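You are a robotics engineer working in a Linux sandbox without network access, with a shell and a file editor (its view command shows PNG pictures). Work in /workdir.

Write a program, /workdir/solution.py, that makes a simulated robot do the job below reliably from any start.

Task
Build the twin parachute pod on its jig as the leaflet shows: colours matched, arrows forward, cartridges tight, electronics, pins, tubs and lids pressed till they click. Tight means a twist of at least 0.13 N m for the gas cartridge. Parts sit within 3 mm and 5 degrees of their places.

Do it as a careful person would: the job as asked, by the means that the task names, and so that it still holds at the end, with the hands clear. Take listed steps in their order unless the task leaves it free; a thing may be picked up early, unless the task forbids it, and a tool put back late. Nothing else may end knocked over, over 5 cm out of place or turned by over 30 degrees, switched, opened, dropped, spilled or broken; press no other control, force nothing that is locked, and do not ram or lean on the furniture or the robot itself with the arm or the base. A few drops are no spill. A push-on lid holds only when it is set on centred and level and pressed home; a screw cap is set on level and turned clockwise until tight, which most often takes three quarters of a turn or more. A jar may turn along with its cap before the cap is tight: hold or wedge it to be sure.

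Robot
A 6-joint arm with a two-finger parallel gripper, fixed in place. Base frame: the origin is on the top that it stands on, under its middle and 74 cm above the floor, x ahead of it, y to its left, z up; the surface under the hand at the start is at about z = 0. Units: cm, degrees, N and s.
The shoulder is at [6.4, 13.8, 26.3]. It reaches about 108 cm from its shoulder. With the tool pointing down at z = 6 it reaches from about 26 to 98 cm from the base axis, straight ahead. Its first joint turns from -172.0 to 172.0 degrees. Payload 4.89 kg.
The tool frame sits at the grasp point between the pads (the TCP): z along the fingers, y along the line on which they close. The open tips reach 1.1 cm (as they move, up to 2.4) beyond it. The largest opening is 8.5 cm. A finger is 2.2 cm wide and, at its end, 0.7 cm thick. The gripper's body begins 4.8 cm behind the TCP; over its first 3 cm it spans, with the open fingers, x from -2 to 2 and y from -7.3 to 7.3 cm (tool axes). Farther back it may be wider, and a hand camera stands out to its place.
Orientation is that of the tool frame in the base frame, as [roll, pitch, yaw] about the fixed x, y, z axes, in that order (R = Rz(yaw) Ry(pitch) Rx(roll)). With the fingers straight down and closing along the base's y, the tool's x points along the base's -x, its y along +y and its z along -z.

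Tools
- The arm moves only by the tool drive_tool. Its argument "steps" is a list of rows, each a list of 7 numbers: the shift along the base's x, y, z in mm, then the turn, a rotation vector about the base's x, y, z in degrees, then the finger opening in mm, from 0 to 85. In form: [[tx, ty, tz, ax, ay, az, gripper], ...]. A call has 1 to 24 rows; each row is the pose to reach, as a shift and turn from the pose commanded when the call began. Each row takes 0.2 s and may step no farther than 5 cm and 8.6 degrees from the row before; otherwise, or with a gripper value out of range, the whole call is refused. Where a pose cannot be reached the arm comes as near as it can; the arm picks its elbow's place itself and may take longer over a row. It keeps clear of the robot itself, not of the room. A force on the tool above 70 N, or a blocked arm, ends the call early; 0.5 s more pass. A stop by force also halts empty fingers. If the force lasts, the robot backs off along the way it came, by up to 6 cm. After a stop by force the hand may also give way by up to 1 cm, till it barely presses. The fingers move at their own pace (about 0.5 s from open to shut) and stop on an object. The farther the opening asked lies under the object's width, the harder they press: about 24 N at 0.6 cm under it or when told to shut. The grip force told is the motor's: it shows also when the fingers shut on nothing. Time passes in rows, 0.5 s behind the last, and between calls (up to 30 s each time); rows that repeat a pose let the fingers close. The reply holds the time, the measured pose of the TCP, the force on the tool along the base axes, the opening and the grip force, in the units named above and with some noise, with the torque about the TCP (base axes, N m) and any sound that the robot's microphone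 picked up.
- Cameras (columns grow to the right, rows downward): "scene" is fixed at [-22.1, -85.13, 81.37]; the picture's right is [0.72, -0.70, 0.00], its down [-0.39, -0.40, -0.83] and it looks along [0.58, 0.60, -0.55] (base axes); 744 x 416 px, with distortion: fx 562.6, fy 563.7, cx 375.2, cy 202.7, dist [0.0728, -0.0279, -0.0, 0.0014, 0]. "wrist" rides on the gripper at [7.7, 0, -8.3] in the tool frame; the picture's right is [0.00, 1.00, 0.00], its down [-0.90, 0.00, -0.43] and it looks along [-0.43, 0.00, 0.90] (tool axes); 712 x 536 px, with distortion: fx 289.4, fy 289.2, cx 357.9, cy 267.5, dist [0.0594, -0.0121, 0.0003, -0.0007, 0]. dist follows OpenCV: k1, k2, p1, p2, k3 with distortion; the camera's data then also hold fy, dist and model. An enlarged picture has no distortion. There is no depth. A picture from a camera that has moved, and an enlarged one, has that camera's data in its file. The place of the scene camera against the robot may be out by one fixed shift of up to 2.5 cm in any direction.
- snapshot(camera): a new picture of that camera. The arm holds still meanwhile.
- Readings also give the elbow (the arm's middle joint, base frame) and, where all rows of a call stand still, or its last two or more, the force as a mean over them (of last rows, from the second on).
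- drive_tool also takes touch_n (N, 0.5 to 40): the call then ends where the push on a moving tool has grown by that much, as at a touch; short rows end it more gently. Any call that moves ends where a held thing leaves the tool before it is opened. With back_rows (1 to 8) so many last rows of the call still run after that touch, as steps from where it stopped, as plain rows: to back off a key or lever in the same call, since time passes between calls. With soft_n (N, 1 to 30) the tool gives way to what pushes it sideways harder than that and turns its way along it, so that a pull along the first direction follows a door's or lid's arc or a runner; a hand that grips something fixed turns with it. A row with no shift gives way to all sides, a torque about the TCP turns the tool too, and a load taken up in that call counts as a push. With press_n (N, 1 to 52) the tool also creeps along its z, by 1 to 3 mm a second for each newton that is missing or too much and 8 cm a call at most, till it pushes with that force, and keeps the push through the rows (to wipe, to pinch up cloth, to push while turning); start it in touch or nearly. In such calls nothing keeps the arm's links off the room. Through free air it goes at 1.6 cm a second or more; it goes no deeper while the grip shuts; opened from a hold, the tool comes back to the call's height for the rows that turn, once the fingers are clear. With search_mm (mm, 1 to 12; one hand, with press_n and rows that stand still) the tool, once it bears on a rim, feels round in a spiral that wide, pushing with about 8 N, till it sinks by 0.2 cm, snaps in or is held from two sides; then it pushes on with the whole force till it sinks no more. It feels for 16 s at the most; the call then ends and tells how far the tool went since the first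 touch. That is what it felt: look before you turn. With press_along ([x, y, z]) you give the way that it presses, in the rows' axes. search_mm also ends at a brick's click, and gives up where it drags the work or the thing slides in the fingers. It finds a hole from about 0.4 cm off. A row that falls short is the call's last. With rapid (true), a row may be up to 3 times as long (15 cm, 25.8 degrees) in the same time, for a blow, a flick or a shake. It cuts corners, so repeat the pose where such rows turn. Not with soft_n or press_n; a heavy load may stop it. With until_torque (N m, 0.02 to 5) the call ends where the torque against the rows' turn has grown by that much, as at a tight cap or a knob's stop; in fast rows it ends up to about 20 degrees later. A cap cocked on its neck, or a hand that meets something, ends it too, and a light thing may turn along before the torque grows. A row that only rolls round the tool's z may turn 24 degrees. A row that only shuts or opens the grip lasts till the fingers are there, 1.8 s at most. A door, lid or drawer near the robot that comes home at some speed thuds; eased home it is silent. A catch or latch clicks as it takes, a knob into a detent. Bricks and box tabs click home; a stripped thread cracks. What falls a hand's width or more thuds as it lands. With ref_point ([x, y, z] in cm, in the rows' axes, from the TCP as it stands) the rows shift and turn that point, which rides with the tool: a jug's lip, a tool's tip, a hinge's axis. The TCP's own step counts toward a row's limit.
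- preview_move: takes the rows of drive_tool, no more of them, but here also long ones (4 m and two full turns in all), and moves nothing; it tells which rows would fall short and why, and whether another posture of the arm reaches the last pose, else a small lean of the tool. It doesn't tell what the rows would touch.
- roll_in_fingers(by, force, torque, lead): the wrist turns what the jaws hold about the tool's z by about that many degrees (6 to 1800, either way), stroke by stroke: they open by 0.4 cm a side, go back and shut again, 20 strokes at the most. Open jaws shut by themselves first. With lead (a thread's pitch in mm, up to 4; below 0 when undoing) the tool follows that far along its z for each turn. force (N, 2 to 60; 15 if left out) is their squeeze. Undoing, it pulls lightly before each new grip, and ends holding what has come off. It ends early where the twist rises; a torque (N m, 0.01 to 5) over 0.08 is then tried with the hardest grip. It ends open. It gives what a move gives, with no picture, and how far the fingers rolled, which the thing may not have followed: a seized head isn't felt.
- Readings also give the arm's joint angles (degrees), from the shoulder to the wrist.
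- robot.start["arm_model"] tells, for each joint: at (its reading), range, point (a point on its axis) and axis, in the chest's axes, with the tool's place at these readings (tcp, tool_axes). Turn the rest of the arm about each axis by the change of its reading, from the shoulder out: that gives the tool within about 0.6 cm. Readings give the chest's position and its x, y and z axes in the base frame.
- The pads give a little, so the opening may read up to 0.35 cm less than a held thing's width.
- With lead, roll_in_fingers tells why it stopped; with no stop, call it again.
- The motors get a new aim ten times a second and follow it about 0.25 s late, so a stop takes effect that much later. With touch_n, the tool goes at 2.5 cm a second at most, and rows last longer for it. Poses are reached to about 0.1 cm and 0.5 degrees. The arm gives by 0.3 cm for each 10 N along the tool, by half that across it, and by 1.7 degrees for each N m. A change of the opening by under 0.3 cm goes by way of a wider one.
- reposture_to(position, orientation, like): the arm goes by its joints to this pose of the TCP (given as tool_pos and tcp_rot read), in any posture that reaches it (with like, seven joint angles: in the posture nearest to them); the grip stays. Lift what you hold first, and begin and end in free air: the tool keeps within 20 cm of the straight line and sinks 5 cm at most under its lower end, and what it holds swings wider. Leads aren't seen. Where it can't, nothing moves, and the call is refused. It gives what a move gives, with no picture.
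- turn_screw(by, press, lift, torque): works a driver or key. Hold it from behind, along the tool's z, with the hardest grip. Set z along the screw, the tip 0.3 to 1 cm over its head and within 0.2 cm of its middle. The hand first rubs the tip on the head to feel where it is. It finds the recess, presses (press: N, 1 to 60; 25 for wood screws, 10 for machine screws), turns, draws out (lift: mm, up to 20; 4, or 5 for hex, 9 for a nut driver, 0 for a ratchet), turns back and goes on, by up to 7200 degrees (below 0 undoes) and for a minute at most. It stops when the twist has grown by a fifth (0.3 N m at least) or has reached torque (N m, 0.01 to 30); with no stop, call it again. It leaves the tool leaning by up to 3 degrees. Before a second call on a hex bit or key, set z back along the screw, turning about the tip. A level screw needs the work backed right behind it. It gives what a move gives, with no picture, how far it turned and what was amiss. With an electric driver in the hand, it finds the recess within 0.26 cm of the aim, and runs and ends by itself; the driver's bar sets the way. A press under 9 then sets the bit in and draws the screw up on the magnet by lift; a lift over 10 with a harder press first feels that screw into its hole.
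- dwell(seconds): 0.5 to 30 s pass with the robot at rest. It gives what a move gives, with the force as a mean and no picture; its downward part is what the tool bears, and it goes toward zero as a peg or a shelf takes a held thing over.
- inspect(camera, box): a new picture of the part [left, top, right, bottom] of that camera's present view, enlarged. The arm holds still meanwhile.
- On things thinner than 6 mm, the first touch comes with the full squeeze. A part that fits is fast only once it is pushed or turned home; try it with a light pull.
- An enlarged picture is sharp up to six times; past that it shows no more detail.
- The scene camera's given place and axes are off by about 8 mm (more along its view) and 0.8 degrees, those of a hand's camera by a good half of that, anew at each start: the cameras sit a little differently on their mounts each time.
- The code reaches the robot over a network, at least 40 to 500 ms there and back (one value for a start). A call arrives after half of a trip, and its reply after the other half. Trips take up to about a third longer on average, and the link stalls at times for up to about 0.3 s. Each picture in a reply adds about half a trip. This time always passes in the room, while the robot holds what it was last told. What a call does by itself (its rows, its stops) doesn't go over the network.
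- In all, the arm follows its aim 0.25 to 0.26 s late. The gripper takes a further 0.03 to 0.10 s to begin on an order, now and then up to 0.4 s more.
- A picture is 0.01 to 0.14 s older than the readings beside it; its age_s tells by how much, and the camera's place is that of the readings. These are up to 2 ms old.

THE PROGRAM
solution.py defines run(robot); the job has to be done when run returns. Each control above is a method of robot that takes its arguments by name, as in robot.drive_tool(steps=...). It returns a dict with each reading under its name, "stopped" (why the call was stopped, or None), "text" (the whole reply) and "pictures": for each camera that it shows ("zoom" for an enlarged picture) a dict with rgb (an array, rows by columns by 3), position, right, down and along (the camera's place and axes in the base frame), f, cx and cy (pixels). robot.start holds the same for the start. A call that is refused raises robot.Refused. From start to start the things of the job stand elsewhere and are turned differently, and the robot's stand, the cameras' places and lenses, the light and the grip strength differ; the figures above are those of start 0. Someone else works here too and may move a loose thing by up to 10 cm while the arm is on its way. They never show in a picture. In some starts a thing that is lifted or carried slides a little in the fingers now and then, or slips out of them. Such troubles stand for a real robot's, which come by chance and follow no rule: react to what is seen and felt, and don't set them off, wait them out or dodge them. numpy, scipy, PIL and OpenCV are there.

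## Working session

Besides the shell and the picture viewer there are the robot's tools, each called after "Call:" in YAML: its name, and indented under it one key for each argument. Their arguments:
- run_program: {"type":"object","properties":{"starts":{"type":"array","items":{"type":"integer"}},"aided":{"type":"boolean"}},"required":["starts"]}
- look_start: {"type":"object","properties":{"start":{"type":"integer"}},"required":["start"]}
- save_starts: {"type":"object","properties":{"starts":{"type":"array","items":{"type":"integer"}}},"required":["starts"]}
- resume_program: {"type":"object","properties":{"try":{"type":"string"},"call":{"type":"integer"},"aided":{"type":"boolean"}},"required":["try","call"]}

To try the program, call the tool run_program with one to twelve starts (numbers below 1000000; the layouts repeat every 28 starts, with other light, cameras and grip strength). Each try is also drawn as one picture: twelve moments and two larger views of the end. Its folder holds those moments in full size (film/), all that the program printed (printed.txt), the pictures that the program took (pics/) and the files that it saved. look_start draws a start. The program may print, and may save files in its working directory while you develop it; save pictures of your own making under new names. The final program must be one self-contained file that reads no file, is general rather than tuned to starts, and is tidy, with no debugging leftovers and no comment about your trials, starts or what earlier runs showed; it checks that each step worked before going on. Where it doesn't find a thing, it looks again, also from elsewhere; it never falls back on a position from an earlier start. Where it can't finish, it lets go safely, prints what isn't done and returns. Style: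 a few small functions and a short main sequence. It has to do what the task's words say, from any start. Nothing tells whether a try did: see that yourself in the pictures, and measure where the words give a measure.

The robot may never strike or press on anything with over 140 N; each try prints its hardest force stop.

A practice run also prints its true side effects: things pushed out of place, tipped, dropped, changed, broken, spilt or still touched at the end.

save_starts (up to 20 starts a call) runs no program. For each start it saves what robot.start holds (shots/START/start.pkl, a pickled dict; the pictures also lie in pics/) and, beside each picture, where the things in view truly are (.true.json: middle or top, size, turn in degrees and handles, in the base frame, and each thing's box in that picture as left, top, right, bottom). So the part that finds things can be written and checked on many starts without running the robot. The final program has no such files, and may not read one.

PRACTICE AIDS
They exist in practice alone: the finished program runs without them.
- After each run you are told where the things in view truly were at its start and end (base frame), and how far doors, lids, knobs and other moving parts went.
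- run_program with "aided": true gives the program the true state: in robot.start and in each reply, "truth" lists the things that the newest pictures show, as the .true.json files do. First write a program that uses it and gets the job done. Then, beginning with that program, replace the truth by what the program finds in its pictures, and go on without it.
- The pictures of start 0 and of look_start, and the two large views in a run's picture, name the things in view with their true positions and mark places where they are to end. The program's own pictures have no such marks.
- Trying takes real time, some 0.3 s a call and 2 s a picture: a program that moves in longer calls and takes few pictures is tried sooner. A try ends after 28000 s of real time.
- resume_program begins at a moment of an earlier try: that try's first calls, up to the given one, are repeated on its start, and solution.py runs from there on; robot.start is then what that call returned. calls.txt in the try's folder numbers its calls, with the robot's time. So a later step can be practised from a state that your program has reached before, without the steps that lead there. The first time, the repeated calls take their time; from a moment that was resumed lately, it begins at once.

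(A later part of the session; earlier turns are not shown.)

```bash
cd /workdir && cat mk.sh && diff -r src src_045 && echo same; ./mk.sh clean; wc -l solution.py; grep -nE "truth|pickle|debug|open\(|imwrite" solution.py; python3 -m pyflakes solution.py 2>&1 | head; ./fd '045*' | head -60
```

```text
#!/bin/sh
cd /workdir; cat src/[a-z]_*.py > solution.py
[ "$1" = clean ] || cat dev/debug.py >> solution.py
python3 -m py_compile solution.py && rm -rf __pycache__; wc -l solution.py
same
1518 solution.py
1518 solution.py
python3.13: No module named pyflakes
045_start52 | 191 cartridge: sd | 320 otub: I ex.40/0 SURVEY ex.40/0 | 406 btub: I ex.36/0 SURVEY ex.36/0 | 537 olid: ex.85/0 | 597 blid: I ex.81/0 ok
045_start53 | 23 plate: ex.79/92 | 223 cartridge: sd | 355 otub: I ex.41/0 SURVEY ex.39/0 | 444 btub: I ex.33/0 SURVEY ex.32/0 NF SURVEY ex.33/0 | 635 blid: I ex.82/0 ok
```

```bash
cd /workdir && sed -n 1,520p solution.py
```

```text
"""Builds the twin parachute pod on its jig. Lengths are cm, angles degrees, poses 4 x 4 matrices."""
import re
from contextlib import suppress
from dataclasses import dataclass, replace
from itertools import product
from operator import attrgetter, itemgetter

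import cv2
import numpy as np
from numpy.linalg import inv, norm
from scipy.spatial.transform import Rotation


# ---------------------------------------------------------------- geometry

UP = np.array([0., 0., 1.])
RANDOM = np.random.default_rng(0)
first, sureness = itemgetter(0), attrgetter('score')


def pose(place=(0, 0, 0), turn=(0, 0, 0)):
    frame = np.eye(4)
    frame[:3, :3] = cv2.Rodrigues(np.radians(np.asarray(turn, float)))[0]
    frame[:3, 3] = place
    return frame


def shift(x=0., y=0., z=0.):
    return pose((x, y, z))


def spin(x=0., y=0., z=0.):
    return pose(turn=(x, y, z))


def attitude_of(frame):
    return pose(-frame[:3, 3]) @ frame


def apply(frame, points):
    return np.asarray(points) @ frame[:3, :3].T + frame[:3, 3]


def between(a, b):
    """The shift and the turn, in base axes, that lead from pose a to pose b."""
    return b[:3, 3] - a[:3, 3], Rotation.from_matrix(b[:3, :3] @ a[:3, :3].T).as_rotvec(degrees=True)


def line(a, b, pace):
    """The poses that lead straight from a to b, in steps no longer than pace and than a row may turn."""
    step, turn = between(a, b)
    shares = np.linspace(0, 1, int(max(norm(step) / pace, norm(turn) / 8)) + 2)[1:]
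    return [pose(a[:3, 3] + share * step, share * turn) @ pose(-a[:3, 3]) @ a for share in shares]


def heading(vector):
    return np.degrees(np.arctan2(vector[1], vector[0]))


def wrap(angle):
    return (angle + 180) % 360 - 180


def swing(a, b):
    """The smallest turn that takes direction a to direction b."""
    axis = np.cross(a, b)
    return axis / (norm(axis) + 1e-12) * np.degrees(np.arctan2(norm(axis), np.dot(a, b)))


def lean(frame):
    return np.degrees(np.arccos(np.clip(frame[2, 2], -1, 1)))


def apart(a, b):
    """The level distance between two poses."""
    return norm(a[:2, 3] - b[:2, 3])


def ramp(value, zero, one):
    return np.clip((value - zero) / (one - zero), 0, 1)


# ---------------------------------------------------------------- the things of the job

def slab(width, depth, corner, low, high, bevel=0., at=(0, 0)):
    """Points that span a block with rounded corners and edges."""
    angles = np.radians(np.add.outer([0, 90, 180, 270], np.linspace(0, 90, 13))).ravel()
    middles = np.repeat([[1, 1], [-1, 1], [-1, -1], [1, -1]], 13, 0) * [width / 2 - corner, depth / 2 - corner] + at
    arc = np.linspace(0, np.pi / 2, 4 if bevel else 1)
    levels = {(corner - inset, z) for inset, rise in zip(bevel * (1 - np.cos(arc)), bevel * (1 - np.sin(arc)))
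              for z in (low + rise, high - rise)}
    return np.vstack([np.c_[middles + radius * np.c_[np.cos(angles), np.sin(angles)], np.full(52, z)]
                      for radius, z in levels])


def drum(radius, low, high, bevel=0., at=(0, 0)):
    return slab(2 * radius, 2 * radius, radius, low, high, bevel, at)


def octagon(apothem, low, high, at=(0, 0)):
    corners = apothem / np.cos(np.pi / 8) * np.exp(1j * np.pi / 8 * np.arange(1, 16, 2)) + complex(*at)
    return np.array([[c.real, c.imag, z] for c in corners for z in (low, high)])


def arrow(x, tail, neck, tip, shaft, head, z):
    """The seven corners of a printed arrow, in their order."""
    outline = [(-shaft, tail), (-shaft, neck), (-head, neck), (0, tip), (head, neck), (shaft, neck), (shaft, tail)]
    return np.array([[x + dx, y, z] for dx, y in outline])


FACES = np.array([(spin(z=around) @ spin(y=-rise))[:3, 0]
                  for around, rise in product(np.arange(0, 360, 22.5), (0, 30, 60))] + [UP, -UP])


@dataclass(eq=False)
class Kind:
    """A sort of thing, in its own frame: the origin at its foot, z up, its front toward -y."""
    name: str
    colours: tuple          # the colours along its outline
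    pieces: list            # (colour, points) of its convex pieces; without a colour only their edges are used
    marks: tuple = ()       # the same for the flat marks on its top and its foot
    repeat: float = 360     # it looks the same after this turn; 0 if it is round
    sides: int = 24         # from how many sides it can be gripped
    tips: float = 0         # the height of the fingertips when it is gripped
    slant: float = 40       # how far the hand may lean while it seats it
    entry: float = 0        # how far over its seat it begins to engage
    slack: float = .3       # how far over its seat it may be when the hand has done its part
    clicks: bool = False

    def __post_init__(self):
        self.pieces += self.marks
        self.points = np.vstack([points for _, points in self.pieces])
        self.height = self.points[:, 2].max()
        self.radius = norm(self.points[:, :2], axis=1).max()
        self.middle = UP * self.height / 2
        self.size = norm(self.points - self.middle, axis=1).max()
        self.bounds = np.array([(points @ FACES.T).max(0) for _, points in self.pieces])


@dataclass(eq=False)
class Thing:
    kind: Kind
    place: np.ndarray
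    score: float = 0

    @property
    def middle(self):
        return apply(self.place, self.kind.middle)

    @property
    def bulk(self):
        return apply(self.place, 2.9 * UP) if self.kind is PIN else self.middle

    @property
    def points(self):
        return apply(self.place, self.kind.points)

    def covers(self, other):
        """Whether, seen from above, the other's middle lies within this thing."""
        return self.distances([np.r_[other.middle[:2], self.middle[2]]])[0] < .3

    def mimics(self, find):
        """Whether a find may be just another look of this thing or, on the plate, of the boss that is near its colour."""
        if self.kind is PLATE:
            return self.covers(find) and (apply(inv(self.place), find.middle)[0] > 0) == ('blue' in find.kind.colours)
        return self.covers(find) or find.covers(self)

    def distances(self, points):
        """How far each of the points is from the thing; below zero inside it."""
        heights = apply(inv(self.place), points) @ FACES.T
        return (heights[:, None] - self.kind.bounds).max(2).min(1)


PEGS = [(-10.2, 5.7), (10.2, 5.7), (4.5, -5.6)]
BAYS = {'orange': (-6.5, 2.5), 'blue': (6.5, 2.5)}
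SOCKETS = [(-7, -4.2), (7, -4.2)]
VENTS = [(.4 * np.cos(a), .4 * np.sin(a)) for a in np.arange(6) * np.pi / 3]
CANOPY = np.array([[1.3 * np.cos(a), .1 + 1.3 * np.sin(a), 1.74] for a in np.linspace(0, np.pi, 25)])


def tub(colour, height):
    low, high = .246 * height, .795 * height
    return Kind(colour + ' tub', (colour, 'dark'),
                [('dark', octagon(2.9, 0, low)), (colour, octagon(2.92, low, high)),
                 ('dark', octagon(2.9, high, height))] + [(None, octagon(2.6, z, z)) for z in (0, height)],
                repeat=45, sides=8, tips=height - 3.5, slant=50, entry=3.8, clicks=True)


def parachute(colour, height):
    a, b, c, d = np.add.outer([.3 * height, .7 * height], [-.21, .21]).ravel()
    return Kind(colour + ' parachute', (colour,),
                [(colour, np.r_[drum(2.3, .05, a, .32), drum(2.38, a, a)]), (None, drum(2.4, a, b)),
                 (colour, drum(2.38, b, c)), (None, drum(2.4, c, d)),
                 (colour, np.r_[drum(2.38, d, d), drum(2.3, d, height - .05, .32)])],
                repeat=0, tips=height - 1.5, slant=50, entry=height + .8, slack=2.9)


def lid(colour):
    return Kind(colour + ' lid', (colour,),
                [(colour, drum(2.5, 0, .55)), (colour, drum(2.99, .55, 1.61, .2))], [('white', CANOPY)],
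                tips=.7, slant=30, entry=.6, clicks=True)


JIG = Kind('jig', ('white',),
           [('steel', slab(24, 17, .12, 0, .6, .1, (0, -1))), ('dark', arrow(0, -6.4, -8.03, -9.2, .31, .85, .62)),
            ('pale', slab(21.6, 12.6, .15, .6, 2, .1))] + [(None, drum(.2, 2, 2.75, .1, at)) for at in PEGS])
LEAFLET = Kind('leaflet', ('white',),
               [('white', np.array([[x, y, z] for x in (-21, 21) for y, z in ((-9.6, 0), (6.5, 26.5), (9.6, 0))]))])
PLATE = Kind('plate', ('dark', 'orange', 'blue'),
             [('dark', slab(22, 13, .6, .03, .03))] + [(None, drum(.23, .04, .04, at=at)) for at in PEGS]
             + [(c, np.r_[octagon(2.555, .03, .8, at), octagon(2.355, 1, 1, at)]) for c, at in BAYS.items()]
             + [(None, drum(.3, 1.83, 1.83, at=at)) for at in BAYS.values()]
             + [(None, drum(r, z, z, at=at)) for at in SOCKETS for r, z in ((.89, 1.62), (.34, 1.63))],
             sides=2, tips=.12, slant=20, entry=.75)
BATTERY = Kind('battery', ('yellow',),
               [('yellow', slab(5, 1.81, .33, 0, 1.73, .33))], [('dark', arrow(0, .6, 0, -.6, .156, .43, 1.745))],
               sides=4, tips=.8, entry=.7, clicks=True)
TRIGGER = Kind('trigger unit', ('green',),
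               [('green', slab(3.98, 2.98, .2, 0, 1.92, .2))], [('white', arrow(-.6, .9, 0, -.9, .238, .66, 1.93))],
               sides=4, tips=.8, entry=.7, clicks=True)
PIN = Kind('safety pin', ('red',),
           [(None, drum(.2, 0, 1.36, .1)), ('red', drum(.4, 1.36, 2.44, .05)), ('red', drum(.79, 2.44, 3.56, .07))],
           repeat=0, tips=2.2, slant=50, entry=1.4, clicks=True)
CARTRIDGE = Kind('gas cartridge', ('yellow',),
                 [('yellow', np.r_[drum(1.1, 0, 2.2, .1), drum(.8, 2.2, 2.4, .1)])],
                 [('dark', drum(.116, 2.41, 2.41, at=at)) for at in VENTS] + [(None, drum(.45, 0, 0))],
                 repeat=60, tips=.7, slant=0, entry=.8, slack=.46)
PISTON = Kind('piston', ('white',), [('pale', drum(2.47, 0, 2.8, .15))], [(None, drum(1.22, 0, 0))],
              repeat=0, tips=1, entry=2.4)
TUBS = {'orange': tub('orange', 10), 'blue': tub('blue', 8.4)}
PARACHUTES = {'orange': parachute('orange', 5.4), 'blue': parachute('blue', 3.8)}
LIDS = {colour: lid(colour) for colour in BAYS}
CLIPS = Kind('clips', (), [(None, slab(1.2, depth, 0, 0, .7, at=(side * x, y)))
                           for x, y, depth in ((1.73, 2.8, 3.6), (2.2, -4, 2.4)) for side in (-1, 1)])
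PLATE_GRIP, PLATE_GRIP_WIDTH = shift(y=2.2) @ spin(z=90), 4.66      # across the trigger unit's clips

# What the arm has to keep clear of: the robot's stand, and the bench's furniture in the jig's frame.
STAND = Kind('robot stand', (), [(None, slab(36, 40, 0, 0, 5, at=(-5, 0))), (None, drum(8.5, 0, 33, at=(6, 0))),
                                 (None, drum(7, 0, 150, at=(-12, -13)))])
FURNITURE = [Kind(name, (), [(None, slab(width, depth, 0, 0, height, at=at)) for width, depth, height, at in blocks])
             for name, blocks in {'pegboard': [(140, 30, 150, (0, 56))], 'wall': [(30, 200, 200, (83, 0))],
                                  'mug': [(14, 10, 10, (-53, 33))], 'rope': [(30, 10, 5, (48, 35))],
                                  'pin holder': [(6.8, 2.2, 2.1, (-24, 12.5)), (9, 2.4, .4, (-24, 12.5))],
                                  'plate stand': [(18, 9, .5, (-29, -5.5)), (1.8, 8, 1.8, (-35.6, -5.5)),
                                                  (1.8, 8, 1.8, (-22.6, -5.5))]}.items()]
PIN_RESTS = [(-26.4, 12.5, .75), (-21.6, 12.5, .75)]                # a pin's foot in the holes of the holder

# The leaflet's steps: each part with its seat in the plate's frame.
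STEPS = ([(PLATE, (0, 0, 0)), (BATTERY, (0, -4, 0)), (TRIGGER, (0, 2.8, 0))]
         + [(PIN, (*at, .2)) for at in SOCKETS]
         + [(kind, (*at, 1)) for kind in (CARTRIDGE, PISTON) for at in BAYS.values()]
         + [(TUBS[colour], (*at, 0)) for colour, at in BAYS.items()]
         + [(PARACHUTES[colour], (*at, 3.8)) for colour, at in BAYS.items()]
         + [(LIDS[colour], (*at, TUBS[colour].height - .6)) for colour, at in BAYS.items()])


# ---------------------------------------------------------------- seeing

MOUNT = shift(7.7, 0, -8.3) @ spin(y=-25.5) @ spin(z=90)


def fingertip(opening):
    """How far the fingertips reach beyond the TCP."""
    return np.sqrt(32.66 - (opening / 2 - .59) ** 2) - 3.31


def hand_outline(opening):
    """Convex pieces in the tool frame that cover the gripper in a picture."""
    gap, tip = opening / 2, fingertip(opening)
    pad = [(1.15, gap - .05, gap + 1.4, tip + .05), (1.15, gap - .05, gap + 1.5, tip - 3.8)]
    link = [(1.5, gap - .05, gap + 2.4, tip - 3.6), (2.1, gap - .3, gap + 3.6, tip - 5), (2.4, .3, 7.4, -6.5)]
    palm = [(1.6, 0, 2.6, -4.7), (2.4, 0, 4, -6.5)]
    return [np.array([[s * x, side * y, z] for x, *ys, z in piece for y in ys for s in (-1, 1)])
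            for piece in (pad, link, palm) for side in (-1, 1)]


def chroma(rgb):
    red, green, blue = np.log(rgb + 8).transpose(2, 0, 1)
    return red - green, (red + green) / 2 - blue, np.maximum(np.maximum(red, green), blue)


def table_tint(picture):
    """The table's colour, which all others are measured against: the warmest of the large pale areas."""
    redness, warmth, light = chroma(cv2.GaussianBlur(picture['rgb'][:300].astype(np.float32), (0, 0), 2))
    pale = (light > np.percentile(light, 30)) & (np.hypot(redness, warmth) < .45)
    table = pale & (abs(warmth - np.percentile(warmth[pale], 90)) < .05)
    return np.median(redness[table]), np.median(warmth[table])


def classify(rgb, tint):
    """For each colour, how much each pixel belongs to it."""
    redness, warmth, light = chroma(rgb)
    redness, warmth = redness - tint[0], warmth - tint[1]
    hue, strength = heading((redness, warmth)), np.hypot(redness, warmth)
    bare = (strength < .04) & (light > 4.2)
    light = light - (np.percentile(light[bare], 75) if bare.mean() > .02 else 5)
    maps = {name: ramp(abs(wrap(hue - middle)), spread + 5, spread) * ramp(strength, weak, weak + .2)
            for name, middle, spread, weak in [('red', 20, 15, .25), ('orange', 55, 11, .25), ('yellow', 82, 10, .15),
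                                               ('green', 183, 20, .15), ('blue', 243, 15, .5)]}
    grey = 1 - np.max(list(maps.values()), 0)
    white = grey * ramp(warmth, -.035, -.07) * ramp(light, -.9, -.6)
    steel = ramp(warmth, -.14, -.2)
    table = ramp(strength, .08, .05) * ramp(light, -1.3, -1)
    dark = np.maximum(grey * (1 - table) * ramp(light, -.35, -.65), ramp(light, -1, -1.3))
    return dict(maps, white=white, steel=white * steel, pale=white * (1 - steel), dark=dark, table=table)


class View:
    """A picture of the hand camera, with the tool's pose at that moment."""

    def __init__(self, picture, tool, opening, mount, tint):
        self.tool, self.camera = tool, tool @ mount
        self.focal = np.array([picture['f'], picture.get('fy', picture['f'])])
        self.centre = np.array([picture['cx'], picture['cy']])
        rgb = picture['rgb'].astype(np.float32)
        self.open = np.ones(rgb.shape[:2], np.float32)
        if 'dist' in picture:
            lens = np.r_[np.c_[np.diag(self.focal), self.centre], [UP]]
            rgb, self.open = (cv2.undistort(image, lens, np.array(picture['dist'], float)) for image in (rgb, self.open))
        self.rgb = cv2.GaussianBlur(rgb, (0, 0), .9)
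        for piece in hand_outline(opening):
            cv2.fillConvexPoly(self.open, cv2.convexHull(self.pixels(apply(tool, piece)).astype(np.int32)), 0)
        self.maps = {name: image * self.open for name, image in classify(self.rgb, tint).items()}

    def pixels(self, points, camera=None):
        seen = apply(inv(self.camera if camera is None else camera), points)
        return self.centre + self.focal * seen[..., :2] / np.maximum(seen[..., 2:], .5)


def sample(image, pixels):
    return cv2.remap(image, pixels.astype(np.float32), None, cv2.INTER_LINEAR)


def level_grid(centre, reach, cell):
    steps = cell * np.arange(-round(reach / cell), round(reach / cell) + 1)
    return np.stack(np.broadcast_arrays(steps, steps[:, None], 0), -1) + centre


def contours(kind, place, view):
    """The colour and the contour points of each piece as the view sees it, the nearest piece last."""
    eye = apply(inv(place), view.camera[:3, 3])
    for colour, points in sorted(kind.pieces, key=lambda piece: -abs(piece[1][:, 2].mean() - eye[2])):
        if len(points) != 7:
            pixels = view.pixels(apply(place, points)).astype(np.float32)
            points = points[cv2.convexHull(pixels, clockwise=True, returnPoints=False)[:, 0]]
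        yield colour, points


def stencils(kind, place, view, cell, half):
    """Where the view would show each colour of the thing, and a rim around it, in the level plane through it."""
    eye, middle = view.camera[:3, 3], apply(place, kind.middle)
    names = list({colour for colour, _ in kind.pieces if colour})
    labels = np.zeros((2 * half + 1,) * 2, np.uint8)
    for colour, points in contours(kind, place, view):
        rays = apply(place, points) - eye
        flat = (eye + rays * (middle[2] - eye[2]) / rays[:, 2:] - middle)[:, :2] / cell + half
        cv2.fillPoly(labels, [np.int32(flat * 16)], names.index(colour) + 1 if colour else 255, shift=4)
    rim = (cv2.dilate(labels, cv2.getStructuringElement(cv2.MORPH_ELLIPSE, (9, 9))) > 0) & (labels == 0)
    return {name: np.float32(labels == k + 1) for k, name in enumerate(names) if (labels == k + 1).any()}, np.float32(rim)


def match(kind, views, places, reach):
    """Slides each of these poses, which share their middle, over the pictures. Gives the best score and its pose."""
    cell, half = kind.size / 22, 36
    grid = level_grid(apply(places[0], kind.middle), half * cell + reach, cell)
    totals = [0] * len(places)
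    for view in views:
        pixels = view.pixels(grid)
        maps = {name: sample(image, pixels) for name, image in view.maps.items()}
        around = 1 - np.minimum(1, sum(maps[name] for name in kind.colours) + .3 * (1 - sample(view.open, pixels)))
        for k, place in enumerate(places):
            inside, rim = stencils(kind, place, view, cell, half)
            agree = sum(cv2.matchTemplate(maps[name], mask, cv2.TM_CCORR) / mask.sum() ** .4 for name, mask in inside.items())
            agree /= max(1, sum(mask.sum() ** .6 for mask in inside.values()))
            totals[k] += agree * cv2.matchTemplate(around, rim, cv2.TM_CCORR) / (rim.sum() + 1) / len(views)
    found = []
    for total, place in zip(totals, places):
        _, score, _, at = cv2.minMaxLoc(total)
        found.append((score, shift(*(np.array(at) - len(total) // 2) * cell) @ place))
    return max(found, key=first)


def spots(kind, views, centre, reach, count):
    """Where the views agree on a patch of this kind's colour and size."""
    cell = min(1, kind.radius / 3)
    grid = level_grid([*centre[:2], centre[2] + .6 * kind.height], reach + 2 * kind.radius, cell)
    votes, seen = 0, .3
    for view in views:
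        pixels = view.pixels(grid)
        weight = np.float32((view.camera[2, 3] / norm(grid - view.camera[:3, 3], axis=2)) ** 4)
        votes += weight * sample(view.maps[kind.colours[0]], pixels)
        seen += weight * sample(view.open, pixels)
    near, far = (cv2.GaussianBlur(votes / seen, (0, 0), scale * kind.radius / cell) for scale in (.5, 1.1))
    response = near - far
    peaks = (response == cv2.dilate(response, np.ones((7, 7)))) & (response > .02)
    peaks &= abs(grid[..., :2] - centre[:2]).max(2) <= reach
    return grid[peaks][np.argsort(-response[peaks])[:count], :2]


def edge_points(kind, place, view, reach):
    """Points on the thing's visible contours, with the normal there and the picture's edge along it."""
    covered = cv2.dilate(np.pad(np.uint8(view.open[1:-1, 1:-1] < 1), 1, constant_values=1), np.ones((9, 9)))
    offsets = np.arange(-reach - 3, reach + 3.1, .5)
    rows = [np.zeros((0, 8))]
    for colour, corners in list(contours(kind, place, view))[::-1]:
        ring = np.r_[corners, corners[:1]]
        outline = view.pixels(apply(place, ring))
        sides = np.diff(outline, axis=0)
        ends = np.r_[0, np.cumsum(norm(sides, axis=1) + 1e-9)]
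        along = np.arange(1e-3, ends[-1], max(2, np.sqrt(ends[-1]) / 4))
        points = np.array([np.interp(along, ends, ring[:, axis]) for axis in range(3)]).T
        normals = (sides[:, ::-1] * [-1, 1] / np.diff(ends)[:, None])[np.searchsorted(ends, along) - 1]
        pixels = view.pixels(apply(place, points))
        column, row = np.clip(pixels, 0, np.array(covered.shape[::-1]) - 1).astype(int).T
        points, normals, pixels = (a[covered[row, column] == 0] for a in (points, normals, pixels))
        cv2.fillPoly(covered, [np.int32(outline)], 1)
        cv2.polylines(covered, [np.int32(outline)], True, 1, 3)
        if len(points):
            lines = pixels[:, None] + offsets[:, None] * normals[:, None]
            offset, strength = strongest_edge(view, colour, lines)
            rows.append(np.c_[points, normals, lines[:, 0] + offset[:, None] * normals, strength])
    return np.vstack(rows)


def strongest_edge(view, colour, lines):
    """Along each line of half-pixel steps: where, in pixels, the colour ends, and how sharply."""
    values = sample(view.rgb, lines)
    slope = norm(values[:, 7:-3] - values[:, 3:-7], axis=2)
    merit = slope[:, 1:-1] * (slope[:, 1:-1] >= slope[:, :-2]) * (slope[:, 1:-1] > slope[:, 2:])
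    if colour:
        inside = sample(view.maps[colour], lines)
        merit *= .2 + np.clip(inside[:, :-12] - inside[:, 12:], -.2, 1)
    line, best = np.arange(len(lines)), merit.argmax(1)
    before, top, after = (slope[line, best + k] for k in range(3))
    return (best + 6 + np.clip((before - after) / (before - 2 * top + after - 1e-6) / 2, -1, 1)) / 2, merit[line, best]


def fit(kind, place, views, doubt, reach=.5, calibrate=False):
    """Draws a pose onto the edges in the views. doubt: how far it may be off along and about the base axes.

    Gives the share of the contours that lie on edges, the pose and, if asked for, the error of the camera's mount."""
    middle = apply(place, kind.middle)
    doubt = np.r_[doubt, [.3, .3, .3, .5, .5, .5] * calibrate]

    def poses(x):
        x = x * doubt
        return pose(middle + x[:3], x[3:6]) @ pose(-middle) @ place, pose(x[6:9], x[9:]) if calibrate else np.eye(4)

    def misses(x):
        moved, error = poses(x)
        return np.concatenate([((view.pixels(apply(moved, e[:, :3]), camera @ error) - e[:, 5:7]) * e[:, 3:5]).sum(1)
                               for view, camera, e in zip(views, cameras, edges)])

    x, cameras = np.zeros(len(doubt)), [view.camera for view in views]
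    scale = np.mean([view.focal[0] / norm(view.camera[:3, 3] - middle) for view in views])
    for span in np.geomspace(max(reach * scale, 3), 2.5, 5):
        found = [edge_points(kind, poses(x)[0], view, span) for view in views]
        edges = [e[e[:, 7] > 1.5] for e in found]
        noise = max(.5, span / 4)
        for _ in range(5):
            miss = misses(x)
            slopes = np.array([misses(x + step) - miss for step in 1e-3 * np.eye(len(x))]) * 1e3
            weighted = slopes / (noise ** 2 + miss ** 2) / 10
            x = x - np.linalg.solve(weighted @ slopes.T + np.eye(len(x)), weighted @ miss + x)
        for view, camera in zip(views, cameras):
            view.camera = camera @ poses(x)[1]
    support = (abs(misses(x)) < max(1, .04 * scale)).sum() / (sum(map(len, found)) + 1)
    return (support, *poses(x))


# ---------------------------------------------------------------- finding things

def resting(kind, attitude, at):
    """The pose in which a thing, turned like this, rests with its middle over that point."""
    points = apply(attitude, kind.points - kind.middle)
    return pose(at - UP * points[:, 2].min()) @ attitude @ pose(-kind.middle)


def settled(kind, place):
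    """The thing that is let go in this pose, once it has tipped onto an end or a side on the table."""
    up, step = place[2, :3], 360 / kind.sides
    face = up * UP if abs(up[2]) > .8 else spin(z=round(heading(up) / step) * step)[:3, 0]
    return Thing(kind, resting(kind, attitude_of(place) @ pose(turn=swing(face, up)), apply(place, kind.middle) * [1, 1, 0]))


def align(thing, former, face_down=False):
    """Of the poses in which the thing looks the same, takes the one nearest to its former pose."""
    twist = heading((inv(thing.place) @ former)[:3, 1]) - 90
    step = 0 if face_down and thing.kind.sides == 24 else thing.kind.repeat
    thing.place = thing.place @ spin(z=round(twist / step) * step if step else twist)


def attitudes(kind, anyhow=False):
    """The ways a thing can stand or lie (anyhow: also upside down or leaning), each with its turns about the vertical."""
    tips = [(0, 0), (0, 90)] + [(90, 0)] * (kind is TRIGGER) + [(0, 76)] * (kind is PIN)
    tips += [(180, 0), (25, 0), (0, 25), (0, 55), (0, 125), (0, 155)] * anyhow
    for x, y in tips[:1] if kind is PLATE else tips:
        yield spin(x, y), np.arange(0, 360 if y else kind.repeat or 1, 15)


def best_match(kind, attitude, turns, at, views, reach):
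    return match(kind, views, [resting(kind, spin(z=turn) @ attitude, at) for turn in turns], reach)


def confirm(kind, score, place, views, tilt):
    """The thing that a match stands for, fitted to the edges and scored by both."""
    thing = Thing(kind, place)
    for span in (max(.45, kind.size / 6.5), .4):
        thing.score = score * (.3 + .7 * refine(thing, views, span, tilt))
    return thing


def refine(thing, views, reach, tilt=.1):
    """Fits a thing's pose to the views and gives the share of its contours that agree."""
    spread = max(reach, .5)
    support, thing.place, _ = fit(thing.kind, thing.place, views, [spread] * 3 + [tilt, tilt, 10], reach)
    return support


def remeasure(thing, views):
```

```bash
cd /workdir && sed -n 520,1020p solution.py
```

```text
def remeasure(thing, views):
    """Fits a thing to all views or, if it has moved between them, to the last. Tells whether that one still shows it."""
    tilt = 3 if thing.kind is PLATE else np.clip(lean(thing.place) - 2, .1, 2)
    lately = Thing(thing.kind, thing.place)
    support = refine(lately, views[-1:], .5, tilt)
    if refine(thing, views, .3, tilt) < support - .12:
        thing.place = lately.place
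    return support > .35


def best_views(views, thing):
    """Up to three views that show most of a thing, the nearest ones."""
    points = apply(thing.place, thing.kind.points[::7] * 1.2)
    shown = [sample(view.open, view.pixels(points)[None]).mean() for view in views]
    views = [view for view, share in zip(views, shown) if share >= .85 * max(shown)]
    return sorted(views, key=lambda view: norm(view.camera[:3, 3] - thing.middle))[:3]


def recognise(guess, views, reach):
    """The likeliest pose of a thing that rests within reach of a guess, at its height. The guess's attitude is favoured."""
    kind, best = guess.kind, Thing(guess.kind, guess.place)
    at = np.r_[guess.middle[:2], max(0, guess.points[:, 2].min())]
    known = [(attitude_of(guess.place), range(-30, 31, 10))] if lean(guess.place) > 2 else []
    for rank, (attitude, turns) in enumerate([*known, *attitudes(kind)]):
        score, place = best_match(kind, attitude, turns, at, views, reach)
        if score > .25:
            tilt = 6 if kind is PLATE else np.clip(lean(place), .1, 2)
            best = max(best, confirm(kind, score * (.8 if rank else 1), place, views, tilt), key=sureness)
        if score < .12 or best.score > .6:
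            break
    return best


def marked(kind, place, views):
    """How well the views show the marks on a thing's ends where this pose has them; middling if all face away."""
    scores = []
    for z, outward in ((0, -1), (kind.height, 1)):
        marks = [np.int32(points[:, :2] / .04 + 50.5) for _, points in kind.marks if points[0, 2] == z]
        stencil = cv2.fillPoly(np.zeros((101, 101), np.uint8), marks, 1)
        x, y, width, depth = cv2.boundingRect(stencil)
        inner, outer = (np.s_[y - rim:y + depth + rim, x - rim:x + width + rim] for rim in (3, 8))
        for view in views:
            eye = apply(inv(place), view.camera[:3, 3]) - UP * z
            if marks and eye[2] * outward > .3 * norm(eye):
                face = np.log(sample(view.rgb, view.pixels(apply(place, level_grid(UP * z, 2, .04)))).mean(2) + 8)
                scores.append(abs(cv2.matchTemplate(face[outer], np.float32(stencil[inner]), cv2.TM_CCOEFF_NORMED)).max())
    return np.mean(scores or .6)


def facing(thing, views):
    """Turns a thing about its own axis till its marks agree best with the views, and gives how well they do."""
    step = 180 if thing.kind.sides == 4 else 360 / thing.kind.sides
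    places = [thing.place @ spin(z=turn) for turn in np.arange(0, thing.kind.repeat or 1, step)]
    score, thing.place = max(((marked(thing.kind, place, views), place) for place in places), key=first)
    return score


def make_out(kind, views, spot, heights):
    """The pose of a thing that may lie anyhow over a spot. Of two ways up with one outline, the marks decide."""
    matches = [best_match(kind, attitude, turns, np.r_[spot, height], views, 3)
               for attitude, turns in attitudes(kind, anyhow=True) for height in heights]
    best = max((confirm(kind, *found, views, 15) for found in sorted(matches, key=first)[-10:]), key=sureness)
    twins = [Thing(kind, best.place @ pose(kind.middle, (roll, 0, 0)) @ pose(-kind.middle), best.score)
             for roll in range(0, 360, {BATTERY: 90, PLATE: 360}.get(kind, 180))]
    thing = max(twins, key=lambda twin: refine(twin, views, .45, 10) + 2 * facing(twin, views) - lean(twin.place) / 4000)
    refine(thing, views, .3, 10)
    if lean(thing.place) < 2:
        thing.place = pose(thing.place[:3, 3], UP * heading(thing.place[:3, 0]))
    return thing


def detect(kinds, views, centre, reach, count, floor):
    """The things of these kinds that the views show around a point: the plate, then the surest first."""
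    guesses = [Thing(kind, shift(*spot, floor(spot)))
               for kind in dict.fromkeys(kinds) for spot in spots(kind, views, centre, reach, count)]
    found = [recognise(guess, best_views(views, guess), .7 * guess.kind.radius + 1.5) for guess in guesses]
    return sorted(found, key=lambda thing: -thing.score * (3 if thing.kind is PLATE else 1))


# ---------------------------------------------------------------- reach and clearance

SHOULDER = np.array([6., 0., 26.3])
DOWN = spin(y=180)
FOLD, STRETCH = 15.5, 80.8


def posture(tool):
    """For a pose of the tool: how far the arm is stretched, the wrist's roll, and spheres that cover the arm."""
    out = apply(tool, -24.2 * UP) - SHOULDER
    turn = np.arctan2(out[1], out[0]) - np.arcsin(min(1, 13.4 / norm(out[:2])))
    left = np.array([-np.sin(turn), np.cos(turn), 0])
    link = np.cross(tool[:3, 2], left)
    link /= norm(link)
    span = out - 10 * link - 13.4 * left
    stretch = norm(span)
    along = (stretch ** 2 + 42.5 ** 2 - 39.2 ** 2) / (2 * stretch)
    elbow = (span * along + np.cross(span, left) * np.sqrt(max(0, 42.5 ** 2 - along ** 2))) / stretch
    middles = np.r_[np.linspace(elbow / 2, elbow, 3) + 13.8 * left, np.linspace(elbow, span, 7), [span + 13.4 * left]]
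    spheres = np.c_[middles + SHOULDER, [6, 6, 7.5, 7, 6, 6, 6, 6, 6, 6, 6]]
    return stretch * np.sign(span @ np.cross(left, UP)), heading((-link @ tool[:3, 0], link @ tool[:3, 1])), spheres


def hand_spheres(opening, load=None):
    """Spheres in the tool frame that cover the hand and what it holds."""
    gap, tip = opening / 2, fingertip(opening)
    finger = [(.55, gap + .45, tip - .55, .55), (.4, gap + .7, tip - 1.5, .75), (.4, gap + .7, tip - 2.8, .75),
              (0, gap + 1.4, tip - 5.2, 1.9), (0, 5.3, -7.5, 1.9), (0, 2, -7, 2.2)]
    spheres = sorted({(a * x, b * y, z, radius) for x, y, z, radius in finger for a in (-1, 1) for b in (-1, 1)})
    spheres += [(0, 0, -13, 4.3), (0, 0, -18, 4.3), (0, 0, -24.2, 5.5), (8.3, 0, -9.6, 2.6), (5, 0, -12, 2), (-4, 0, -10, 2)]
    if load:
        ticks = [np.linspace(along.min(), along.max(), 2 + int(np.ptp(along) / 3)) for along in load.kind.points.T]
        spheres += [(*apply(load.place, point), 0) for point in product(*ticks)]
    return np.array(spheres)


def clearances(tools, hand, things):
    """For each pose of the tool, the least distance of hand and arm from each of the things."""
    spheres = np.array([np.r_[np.c_[apply(tool, hand[:, :3]), hand[:, 3]], posture(tool)[2]] for tool in tools])
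    gaps = np.full((len(things), *spheres.shape[:2]), 4.)
    for gap, thing in zip(gaps, things):
        near = norm(spheres[..., :3] - thing.middle, axis=2) < thing.kind.size + spheres[..., 3] + 4
        gap[near] = thing.distances(spheres[near][:, :3]) - spheres[near][:, 3]
    return np.c_[gaps.min(2).T, (spheres[..., 2] - spheres[..., 3]).min(1)]


def strain(tools, opening, things):
    """How awkward this series of poses is; infinite where the arm cannot take one of them."""
    stretch, roll = np.array([posture(tool)[:2] for tool in tools]).T
    slant = 180 - lean(tools[0])
    if stretch.max() > STRETCH or stretch.min() < FOLD or abs(roll).max() > 165 or slant > 62:
        return np.inf
    gaps = clearances(tools, hand_spheres(opening), things).min(0)
    crowding = (2 * ramp(gaps, 1.5, 0) ** 2 + 250 * np.maximum(0, -gaps)).sum()
    limits = ramp(stretch.max(), STRETCH - 2, STRETCH) + ramp(stretch.min(), FOLD + 3, FOLD) + (abs(roll).max() / 160) ** 4
    return crowding + limits + (slant / 25) ** 2


def polar(tool):
    """A pose as radius, bearing and height from the shoulder, and the hand's lean and twist against that bearing."""
    out = tool[:3, 3] - SHOULDER
    local = spin(z=-heading(out)) @ tool
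    slant = swing(-UP, local[:3, 2])
    twist, roll = heading(-(pose(turn=-slant) @ local)[:3, 0]), posture(tool)[1]
    return np.array([norm(out[:2]), heading(out), out[2], *slant[:2], wrap(twist + roll) - roll])


def unpolar(radius, bearing, height, slant_x, slant_y, twist):
    """The pose with these polar values, moved along the radius as far as the arm's reach demands."""
    for _ in range(12):
        tool = pose(SHOULDER, UP * bearing) @ pose((radius, 0, height), (slant_x, slant_y, 0)) @ spin(z=twist) @ DOWN
        stretch = posture(tool)[0]
        if FOLD - .3 <= stretch <= STRETCH + .3:
            break
        radius += min(3, np.clip(stretch, FOLD, STRETCH) - stretch)
    return tool


def sweep(start, end):
    """Poses from one set of polar values to another, one row apart."""
    change = end - start
    length = norm([change[0], np.radians(change[1]) * max(start[0], end[0]), change[2]])
    turn = norm(change[3:5]) + abs(change[1] + change[5]) + abs(change[1]) * max(norm(start[3:5]), norm(end[3:5])) / 57
    return [unpolar(*values) for values in np.linspace(start, end, int(max(length / 3.8, turn / 7.2)) + 2)]


def route(start, goal, hand, things, floor):
    """The lowest clear way up and across, with the tool no lower than floor while it crosses, and the way down."""
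    begin, end = polar(start), polar(goal)
    best, least = None, np.inf
    for rise, detour in sorted(product(range(0, 37, 3), (0, -12, 12, -24, 24)), key=lambda way: way[0] + abs(way[1]) / 3):
        cost = rise + abs(detour) / 3
        if cost >= least:
            break
        level = max(floor, min(start[2, 3], goal[2, 3])) + rise - SHOULDER[2]
        up, over = (np.r_[at[:2], max(at[2], level), at[3:]] for at in (begin, end))
        middle = (up + over) / 2 + [detour, 0, 0, 0, 0, 0]
        across = sweep(up, middle) + sweep(middle, over)[1:]
        cost += 40 * max(0, 2 - clearances(across, hand, things).min())
        if cost < least:
            best, least = (sweep(begin, up)[1:] + across, sweep(over, end)), cost
    return best


# ---------------------------------------------------------------- the arm

WARY = 6                    # the force that ends a move among things


class Setback(Exception):
    """Something went wrong that a new attempt may mend."""


class OutOfReach(Setback):
    """The arm fell short of a pose."""


class Blocked(Setback):
    """The hand met something where nothing was known to be."""


class Crowded(Setback):
    """A part cannot be gripped where it is."""


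class Arm:
    """The robot's controls, in poses."""

    def __init__(self, robot):
        self.robot, self.opening = robot, 8.5
        self.mount, self.tint = MOUNT, None
        self.load = None        # the held thing, with its place in the tool frame
        self.fastened = False
        self.note(robot.start)

    def note(self, reply):
        """Takes in a reply and gives why the call was stopped."""
        turn = Rotation.from_euler('xyz', reply['tcp_rot'], degrees=True).as_rotvec(degrees=True)
        self.tool, self.width = pose(reply['tool_pos'], turn), reply['gripper_width']
        for sound in re.findall('snap|click|pop', str(reply.get('heard'))):
            self.fastened = sound != 'pop'
        stopped = reply['stopped'] or ''
        if self.load and self.opening == 0 and ('left the tool' in stopped or self.width < .5):
            raise Setback(f'the {self.load.kind.name} left the fingers')
        if 'out of reach' in reply['text']:
            raise OutOfReach('a pose was out of reach')
        return stopped

    def rows(self, poses):
        steps, turns = np.array([between(self.tool, goal) for goal in poses]).transpose(1, 0, 2)
        for before, turn in zip(turns, turns[1:]):
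            if norm(turn - before) > 180:
                turn *= 1 - 360 / norm(turn)
        return np.c_[10 * steps, turns * (norm(turns, axis=1).max() > .5), [10 * self.opening] * len(poses)].tolist()

    def reaches(self, poses):
        """Whether the robot says that it can take these poses."""
        way = [unpolar(*values) for values in np.linspace(polar(self.tool), polar(poses[0]), 6)[1:-1]]
        short = self.robot.preview_move(steps=self.rows(way + poses))['text'].split('(')[0]
        return all(int(row) <= len(way) for row in re.findall(r'\d+', short))

    def drive(self, poses, **options):
        for begin in range(0, len(poses), 24):
            stopped = self.note(self.robot.drive_tool(steps=self.rows(poses[begin:begin + 24]), **options))
            if stopped:
                return stopped
        return ''

    def follow(self, poses, **options):
        """Moves through free air. Where that ends early, backs off the way it came."""
        way = [self.tool]
        for goal in poses:
            way += line(way[-1], goal, 4.6)
        try:
            if self.drive(way[1:] + way[-1:] * 2, **options):
                raise Blocked('the hand met something on its way')
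        except (OutOfReach, Blocked):
            passed = np.argmin([norm(place - self.tool) for place in way])
            self.drive(line(self.tool, way[max(0, passed - 2)], 2))
            raise

    def move(self, goal, **options):
        self.follow(line(self.tool, goal, 1.5), **options)

    def settle(self, goal):
        """Moves warily and exactly to a pose close to things."""
        for _ in range(3):
            self.move(goal, touch_n=WARY)
            if apart(self.tool, goal) < .07:
                break

    def feel(self, goal, force=4, pace=.3):
        """Moves gently toward a pose and tells whether it touched something on the way."""
        return bool(self.drive(line(self.tool, goal, pace) + [goal], touch_n=force))

    def press(self, force, **options):
        """Pushes down with this force and eases off again."""
        for push, how in ((force, options), (1, {})):
            self.drive([self.tool] * 6, press_n=push, press_along=[0, 0, -1], **(how or {'soft_n': 1}))

    def roll(self, angle, **options):
        """Turns what is between the fingers along a cartridge's thread."""
        reply = self.robot.roll_in_fingers(by=angle, lead=1.25 * np.sign(angle), **options)
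        self.opening = reply['gripper_width']
        return self.note(reply)

    def grip(self, opening):
        self.opening = min(8.5, opening)
        self.drive([self.tool] * 3)

    def look(self, thing=None, margin=0.):
        """A view of the hand camera: all of it, or enlarged around a thing."""
        if thing:
            seen = apply(inv(self.tool @ self.mount), thing.points)
            pixels = 289.3 * seen[:, :2] / np.maximum(seen[:, 2:], 2) + [358, 267.5]
            spread = np.ptp(pixels, axis=0) * .55 + 289.3 * margin / seen[:, 2].mean()
            half = np.clip(max(spread * [.75, 1]), 45, 265) * np.array([4 / 3, 1])
            middle = np.clip((pixels.min(0) + pixels.max(0)) / 2, half, [711, 535] - half)
            reply = self.robot.inspect(camera='wrist', box=np.r_[middle - half, middle + half].astype(int).tolist())
        else:
            reply = self.robot.snapshot(camera='wrist')
        picture = reply['pictures']['zoom' if thing else 'wrist']
        self.tint = self.tint or table_tint(picture)
        return View(picture, self.tool, self.width, self.mount, self.tint)


# ---------------------------------------------------------------- the bench

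class Bench:
    """What is known of the work place."""

    def __init__(self):
        self.jig = self.leaflet = None
        self.fixed = [Thing(STAND, np.eye(4))]
        self.built, self.loose = [], []
        self.misses = []        # poses of the tool in which a grip has failed

    def things(self, without=None):
        return [thing for thing in self.fixed + self.built + self.loose + [self.leaflet] if thing not in (None, without)]

    def seat(self):
        """The pose in which the next part belongs."""
        return (self.built[0].place if self.built else self.jig.place @ shift(z=2.3)) @ pose(STEPS[len(self.built)][1])

    def is_over_seat(self, thing):
        return apart(pose(thing.middle), self.seat()) < 2.7

    def is_on_stud(self, thing):
        return thing.kind is CARTRIDGE is self.wanted()[0] and apart(pose(thing.middle), self.seat()) < .5

    def awaits_click(self, thing):
        """Whether a part is in its seat already and only has to be pressed home."""
        twin = replace(thing)
        align(twin, self.seat())
        step, turn = between(twin.place, self.seat())
        return thing.kind is self.wanted()[0] and thing.kind.clicks and norm(step) < .4 and norm(turn) < 4

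    def wanted(self):
        return [kind for kind, _ in STEPS[len(self.built):]]

    def floor(self, spot):
        """The height of what a thing at this spot would rest on."""
        x, y, _ = apply(inv(self.jig.place), (*spot[:2], 0))
        return 2.2 if abs(x) < 11 and abs(y) < 6.4 else .6 if abs(x) < 12 and abs(y + 1) < 8.5 else 0

    def is_loose(self, thing, wary=False):
        """Whether a find is a part of its own, and not another look of a known thing or a picture on the leaflet."""
        alike = [other for other in self.loose + self.built
                 if thing.kind.colours[0] in other.kind.colours or wary and other in self.loose]
        printed = (abs(apply(inv(self.leaflet.place), thing.middle)[:2]) < [21, 8]).all()
        return not (printed or any(other.mimics(thing) for other in alike))

    def free_holes(self, thing):
        """The poses in which the holder can take this thing."""
        holes = [Thing(PIN, self.jig.place @ pose(rest)) for rest in PIN_RESTS if thing.kind is PIN]
        return [hole.place for hole in holes if all(other.distances(hole.points).min() > .3 for other in self.loose)]

    def free_spot(self, thing):
        """A bare place on the table, in easy reach and away from its edge, to set a thing down on."""
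        local = level_grid((0, 0, 0), 32, 2).reshape(-1, 3)
        grid = apply(self.jig.place, local)
        room = np.min([((apply(inv(other.place), grid) @ FACES[:-2:3].T)[:, None] - other.kind.bounds[:, :-2:3]).max(2).min(1)
                       if lean(other.place) < 20 else norm(grid - other.middle, axis=1) - other.kind.size
                       for other in self.things(thing)] + [local[:, 1] + 35], 0)
        merit = (5 * np.minimum(room - thing.kind.size, 7) - abs(norm((grid - SHOULDER)[:, :2], axis=1) - 60) / 2
                 - norm(local, axis=1) / 2 - norm(grid - thing.middle, axis=1) / 10)
        ranked = grid[np.argsort(-merit - RANDOM.random(len(grid)))]
        handy = (spot for spot in ranked
                 if strain([pose(spot, UP * heading(spot - SHOULDER)) @ shift(0, -12, 10) @ DOWN], 8.5, self.fixed[:1]) < 1)
        return next(handy, ranked[0])


def cross(arm, bench, goal):
    """Takes the hand, and what it holds, over a pose by a way that clears everything known. Gives the way down."""
    hand = hand_spheres(arm.width if arm.load else max(arm.opening, arm.width), arm.load)
    hang = max(tool[2, 3] - apply(tool, hand[:, :3])[:, 2].min() for tool in (arm.tool, goal))
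    across, down = route(arm.tool, goal, hand, bench.things(), hang + (5.5 if arm.load else 12))
    arm.follow(across)
    return down if norm(down[-1] - across[-1]) > .05 else []


def travel(arm, bench, goal):
    """Goes to a pose and comes down warily. If the hand would meet the arm on the way, it turns upright and high up."""
    try:
        down = cross(arm, bench, goal)
    except OutOfReach:
        for _, bearing, _, _, _, twist in (polar(arm.tool), polar(goal)):
            cross(arm, bench, unpolar(55, bearing, 14, 0, 0, np.clip(twist, -150, 150)))
        down = cross(arm, bench, goal)
    if down:
        arm.follow(down, touch_n=WARY)


def take_station(arm, bench, poses):
    """Travels to the first of these poses that is easy for the arm, and tells whether there is one."""
    costs = [strain([tool], 8.5, bench.things()) + rank / 2 for rank, tool in enumerate(poses)]
    for rank in np.argsort(costs):
        if costs[rank] < 12 and arm.reaches([poses[rank]]):
            arm.opening = 8.5
            with suppress(OutOfReach):
                travel(arm, bench, poses[rank])
                return True
    return False


def look_down_on(arm, bench, target, height):
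    out = np.r_[target[:2], 0] - SHOULDER
    radius = np.clip(norm(out[:2]), 42, 68)
    pitch = 5 + np.degrees(np.arctan2(radius - norm(out[:2]), height))
    take_station(arm, bench, [pose(SHOULDER, UP * (heading(out) + aside))
                              @ pose((radius + farther, 0, height - SHOULDER[2]), (0, pitch, 0)) @ DOWN @ pose(-MOUNT[:3, 3])
                              for aside, farther in product((0, 12, -12, 24), (0, 8, -8, 16))])
    return arm.look()


def circle(arm, bench, thing, stations, margin):
    """Enlarged views of a thing. A station is the hand's turn, slant, offset to the side and distance."""
    views = []
    for turn, slant, side, distance in stations:
        frame = pose(thing.middle, UP * (heading(thing.middle - SHOULDER) - 12))
        poses = [frame @ spin(y=inward) @ spin(z=turn) @ spin(y=slant * share) @ shift(0, side, distance + farther) @ DOWN
                 for inward, share, farther in product((0, -20, 20, -40), (1, .3), (0, 7))]
        if take_station(arm, bench, poses):
            views.append(arm.look(thing, margin))
    return views or [arm.look()]


def find_jig(arm, bench):
    """Looks for the jig from above, first where the scene camera points, and places the bench's furniture by it."""
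    scene = arm.robot.start['pictures']['scene']
    eye, along = np.array(scene['position']), np.array(scene['along'])
    bearing = heading(eye - along * eye[2] / along[2] - SHOULDER)
    start = polar(arm.tool)
    arm.drive(sweep(start, start + [0, np.clip(bearing - start[1], -4, 4), 37 - arm.tool[2, 3], 0, 0, 0]))
    for aside, radius in ((0, 54), (20, 64), (-20, 44), (55, 54), (-55, 54)):
        arm.tint = None
        view = look_down_on(arm, bench, apply(pose(SHOULDER, UP * max(bearing + aside, -85)), (radius, 0, 0)), 62)
        foot = view.camera[:3, 3] * [1, 1, 0]
        score, place = match(JIG, [view], [pose(foot, UP * turn) for turn in range(0, 360, 5)], 40)
        support, place, _ = fit(JIG, place, [view], [1, 1, .01, .01, .01, 5], 1.2)
        if score > .5 and support > .4:
            bench.jig = Thing(JIG, place)
            bench.fixed += [bench.jig] + [Thing(kind, place) for kind in FURNITURE]
            return
    raise Setback('the jig was not found')


def study(arm, bench, thing):
    """Looks at the jig, or the plate on it, from all sides. This gives its exact place and how the camera sits on the hand."""
    for _ in range(3):
        views = circle(arm, bench, thing, ((-130, 10, 9, 18), (-100, -18, -9, 26), (-10, 5, -8, 15),
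                                           (10, -5, 8, 30), (100, 18, 9, 24), (130, -10, -9, 17)), 1.5)
        for reach in (1.7, .7, .25):
            support, thing.place, error = fit(thing.kind, thing.place, views, [1, 1, .003, .01, .01, 2], reach, calibrate=True)
            arm.mount = arm.mount @ error
        if support > .35:
            return
    raise Setback(f'the {thing.kind.name} could not be measured')


def survey(arm, bench):
    """Looks over the whole bench for the leaflet and the parts that are still wanted."""
    jig = bench.jig.place
    views = [look_down_on(arm, bench, apply(jig, (x, y, 0)) + RANDOM.uniform(-4, 4, 3), 54)
             for x, y in ((-28, 16), (-28, -16), (2, -16), (32, -16), (32, 16), (2, 16))]
    place = match(LEAFLET, views, [jig @ pose((0, 30, 0), UP * turn) for turn in range(-24, 25, 4)], 25)[1]
    bench.leaflet = Thing(LEAFLET, fit(LEAFLET, place, views, [3, 3, .01, .01, .01, 5], 2.5)[1])
    bench.loose, wanted = [], bench.wanted()
    for thing in detect(wanted, views, jig[:3, 3], 60, 8, bench.floor):
        if thing.kind in wanted and thing.score > .18 and bench.is_loose(thing, wary=thing.score < .4):
            bench.loose.append(thing)
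            wanted.remove(thing.kind)


def examine(arm, bench, guess):
    """Looks at a part from all sides to tell how it lies and what it rests on."""
    views = circle(arm, bench, guess, [(turn, -20, 0, 13) for turn in (-135, -45, 45, 135)], 4)
    tops = [other.points[:, 2].max() for other in bench.built + bench.loose
            if apart(other.place, pose(guess.middle)) < other.kind.radius + guess.kind.size]
    return make_out(guess.kind, views, guess.middle[:2], np.arange(0, max(tops + [2]) + .5, guess.kind.size / 8 + .55))


def look_around(arm, bench, thing):
    """Seeks a part near the place where it was thought to be, and forgets it if it is not there."""
    bench.loose.remove(thing)
    views = [look_down_on(arm, bench, thing.middle + RANDOM.uniform(-6, 6, 3), height) for height in (34, 42)]
    guesses = filter(bench.is_loose, detect([thing.kind], views, thing.middle * [1, 1, 0], 24, 6, bench.floor))
    for guess in sorted([*guesses][:2] + [replace(thing, score=.25)], key=sureness, reverse=True):
        found = examine(arm, bench, guess)
        if found.score > .27 and bench.is_loose(found) or found.score > .45 and bench.is_over_seat(found):
            bench.loose.insert(0, found)
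            return


def seek_on_pod(arm, bench, kind):
    """Seeks a lost part over its seat and on the fitted parts of its colour, where it does not stand out from afar."""
    for place in [bench.seat()] + [other.place for other in bench.built[1:] if kind.colours[0] in other.kind.colours]:
        found = examine(arm, bench, Thing(kind, place))
        if found.score > .33 and all(other.distances([found.middle])[0] > 0 for other in bench.built):
            bench.loose.insert(0, found)
            return found
    raise Setback(f'no {kind.name} was found')
```

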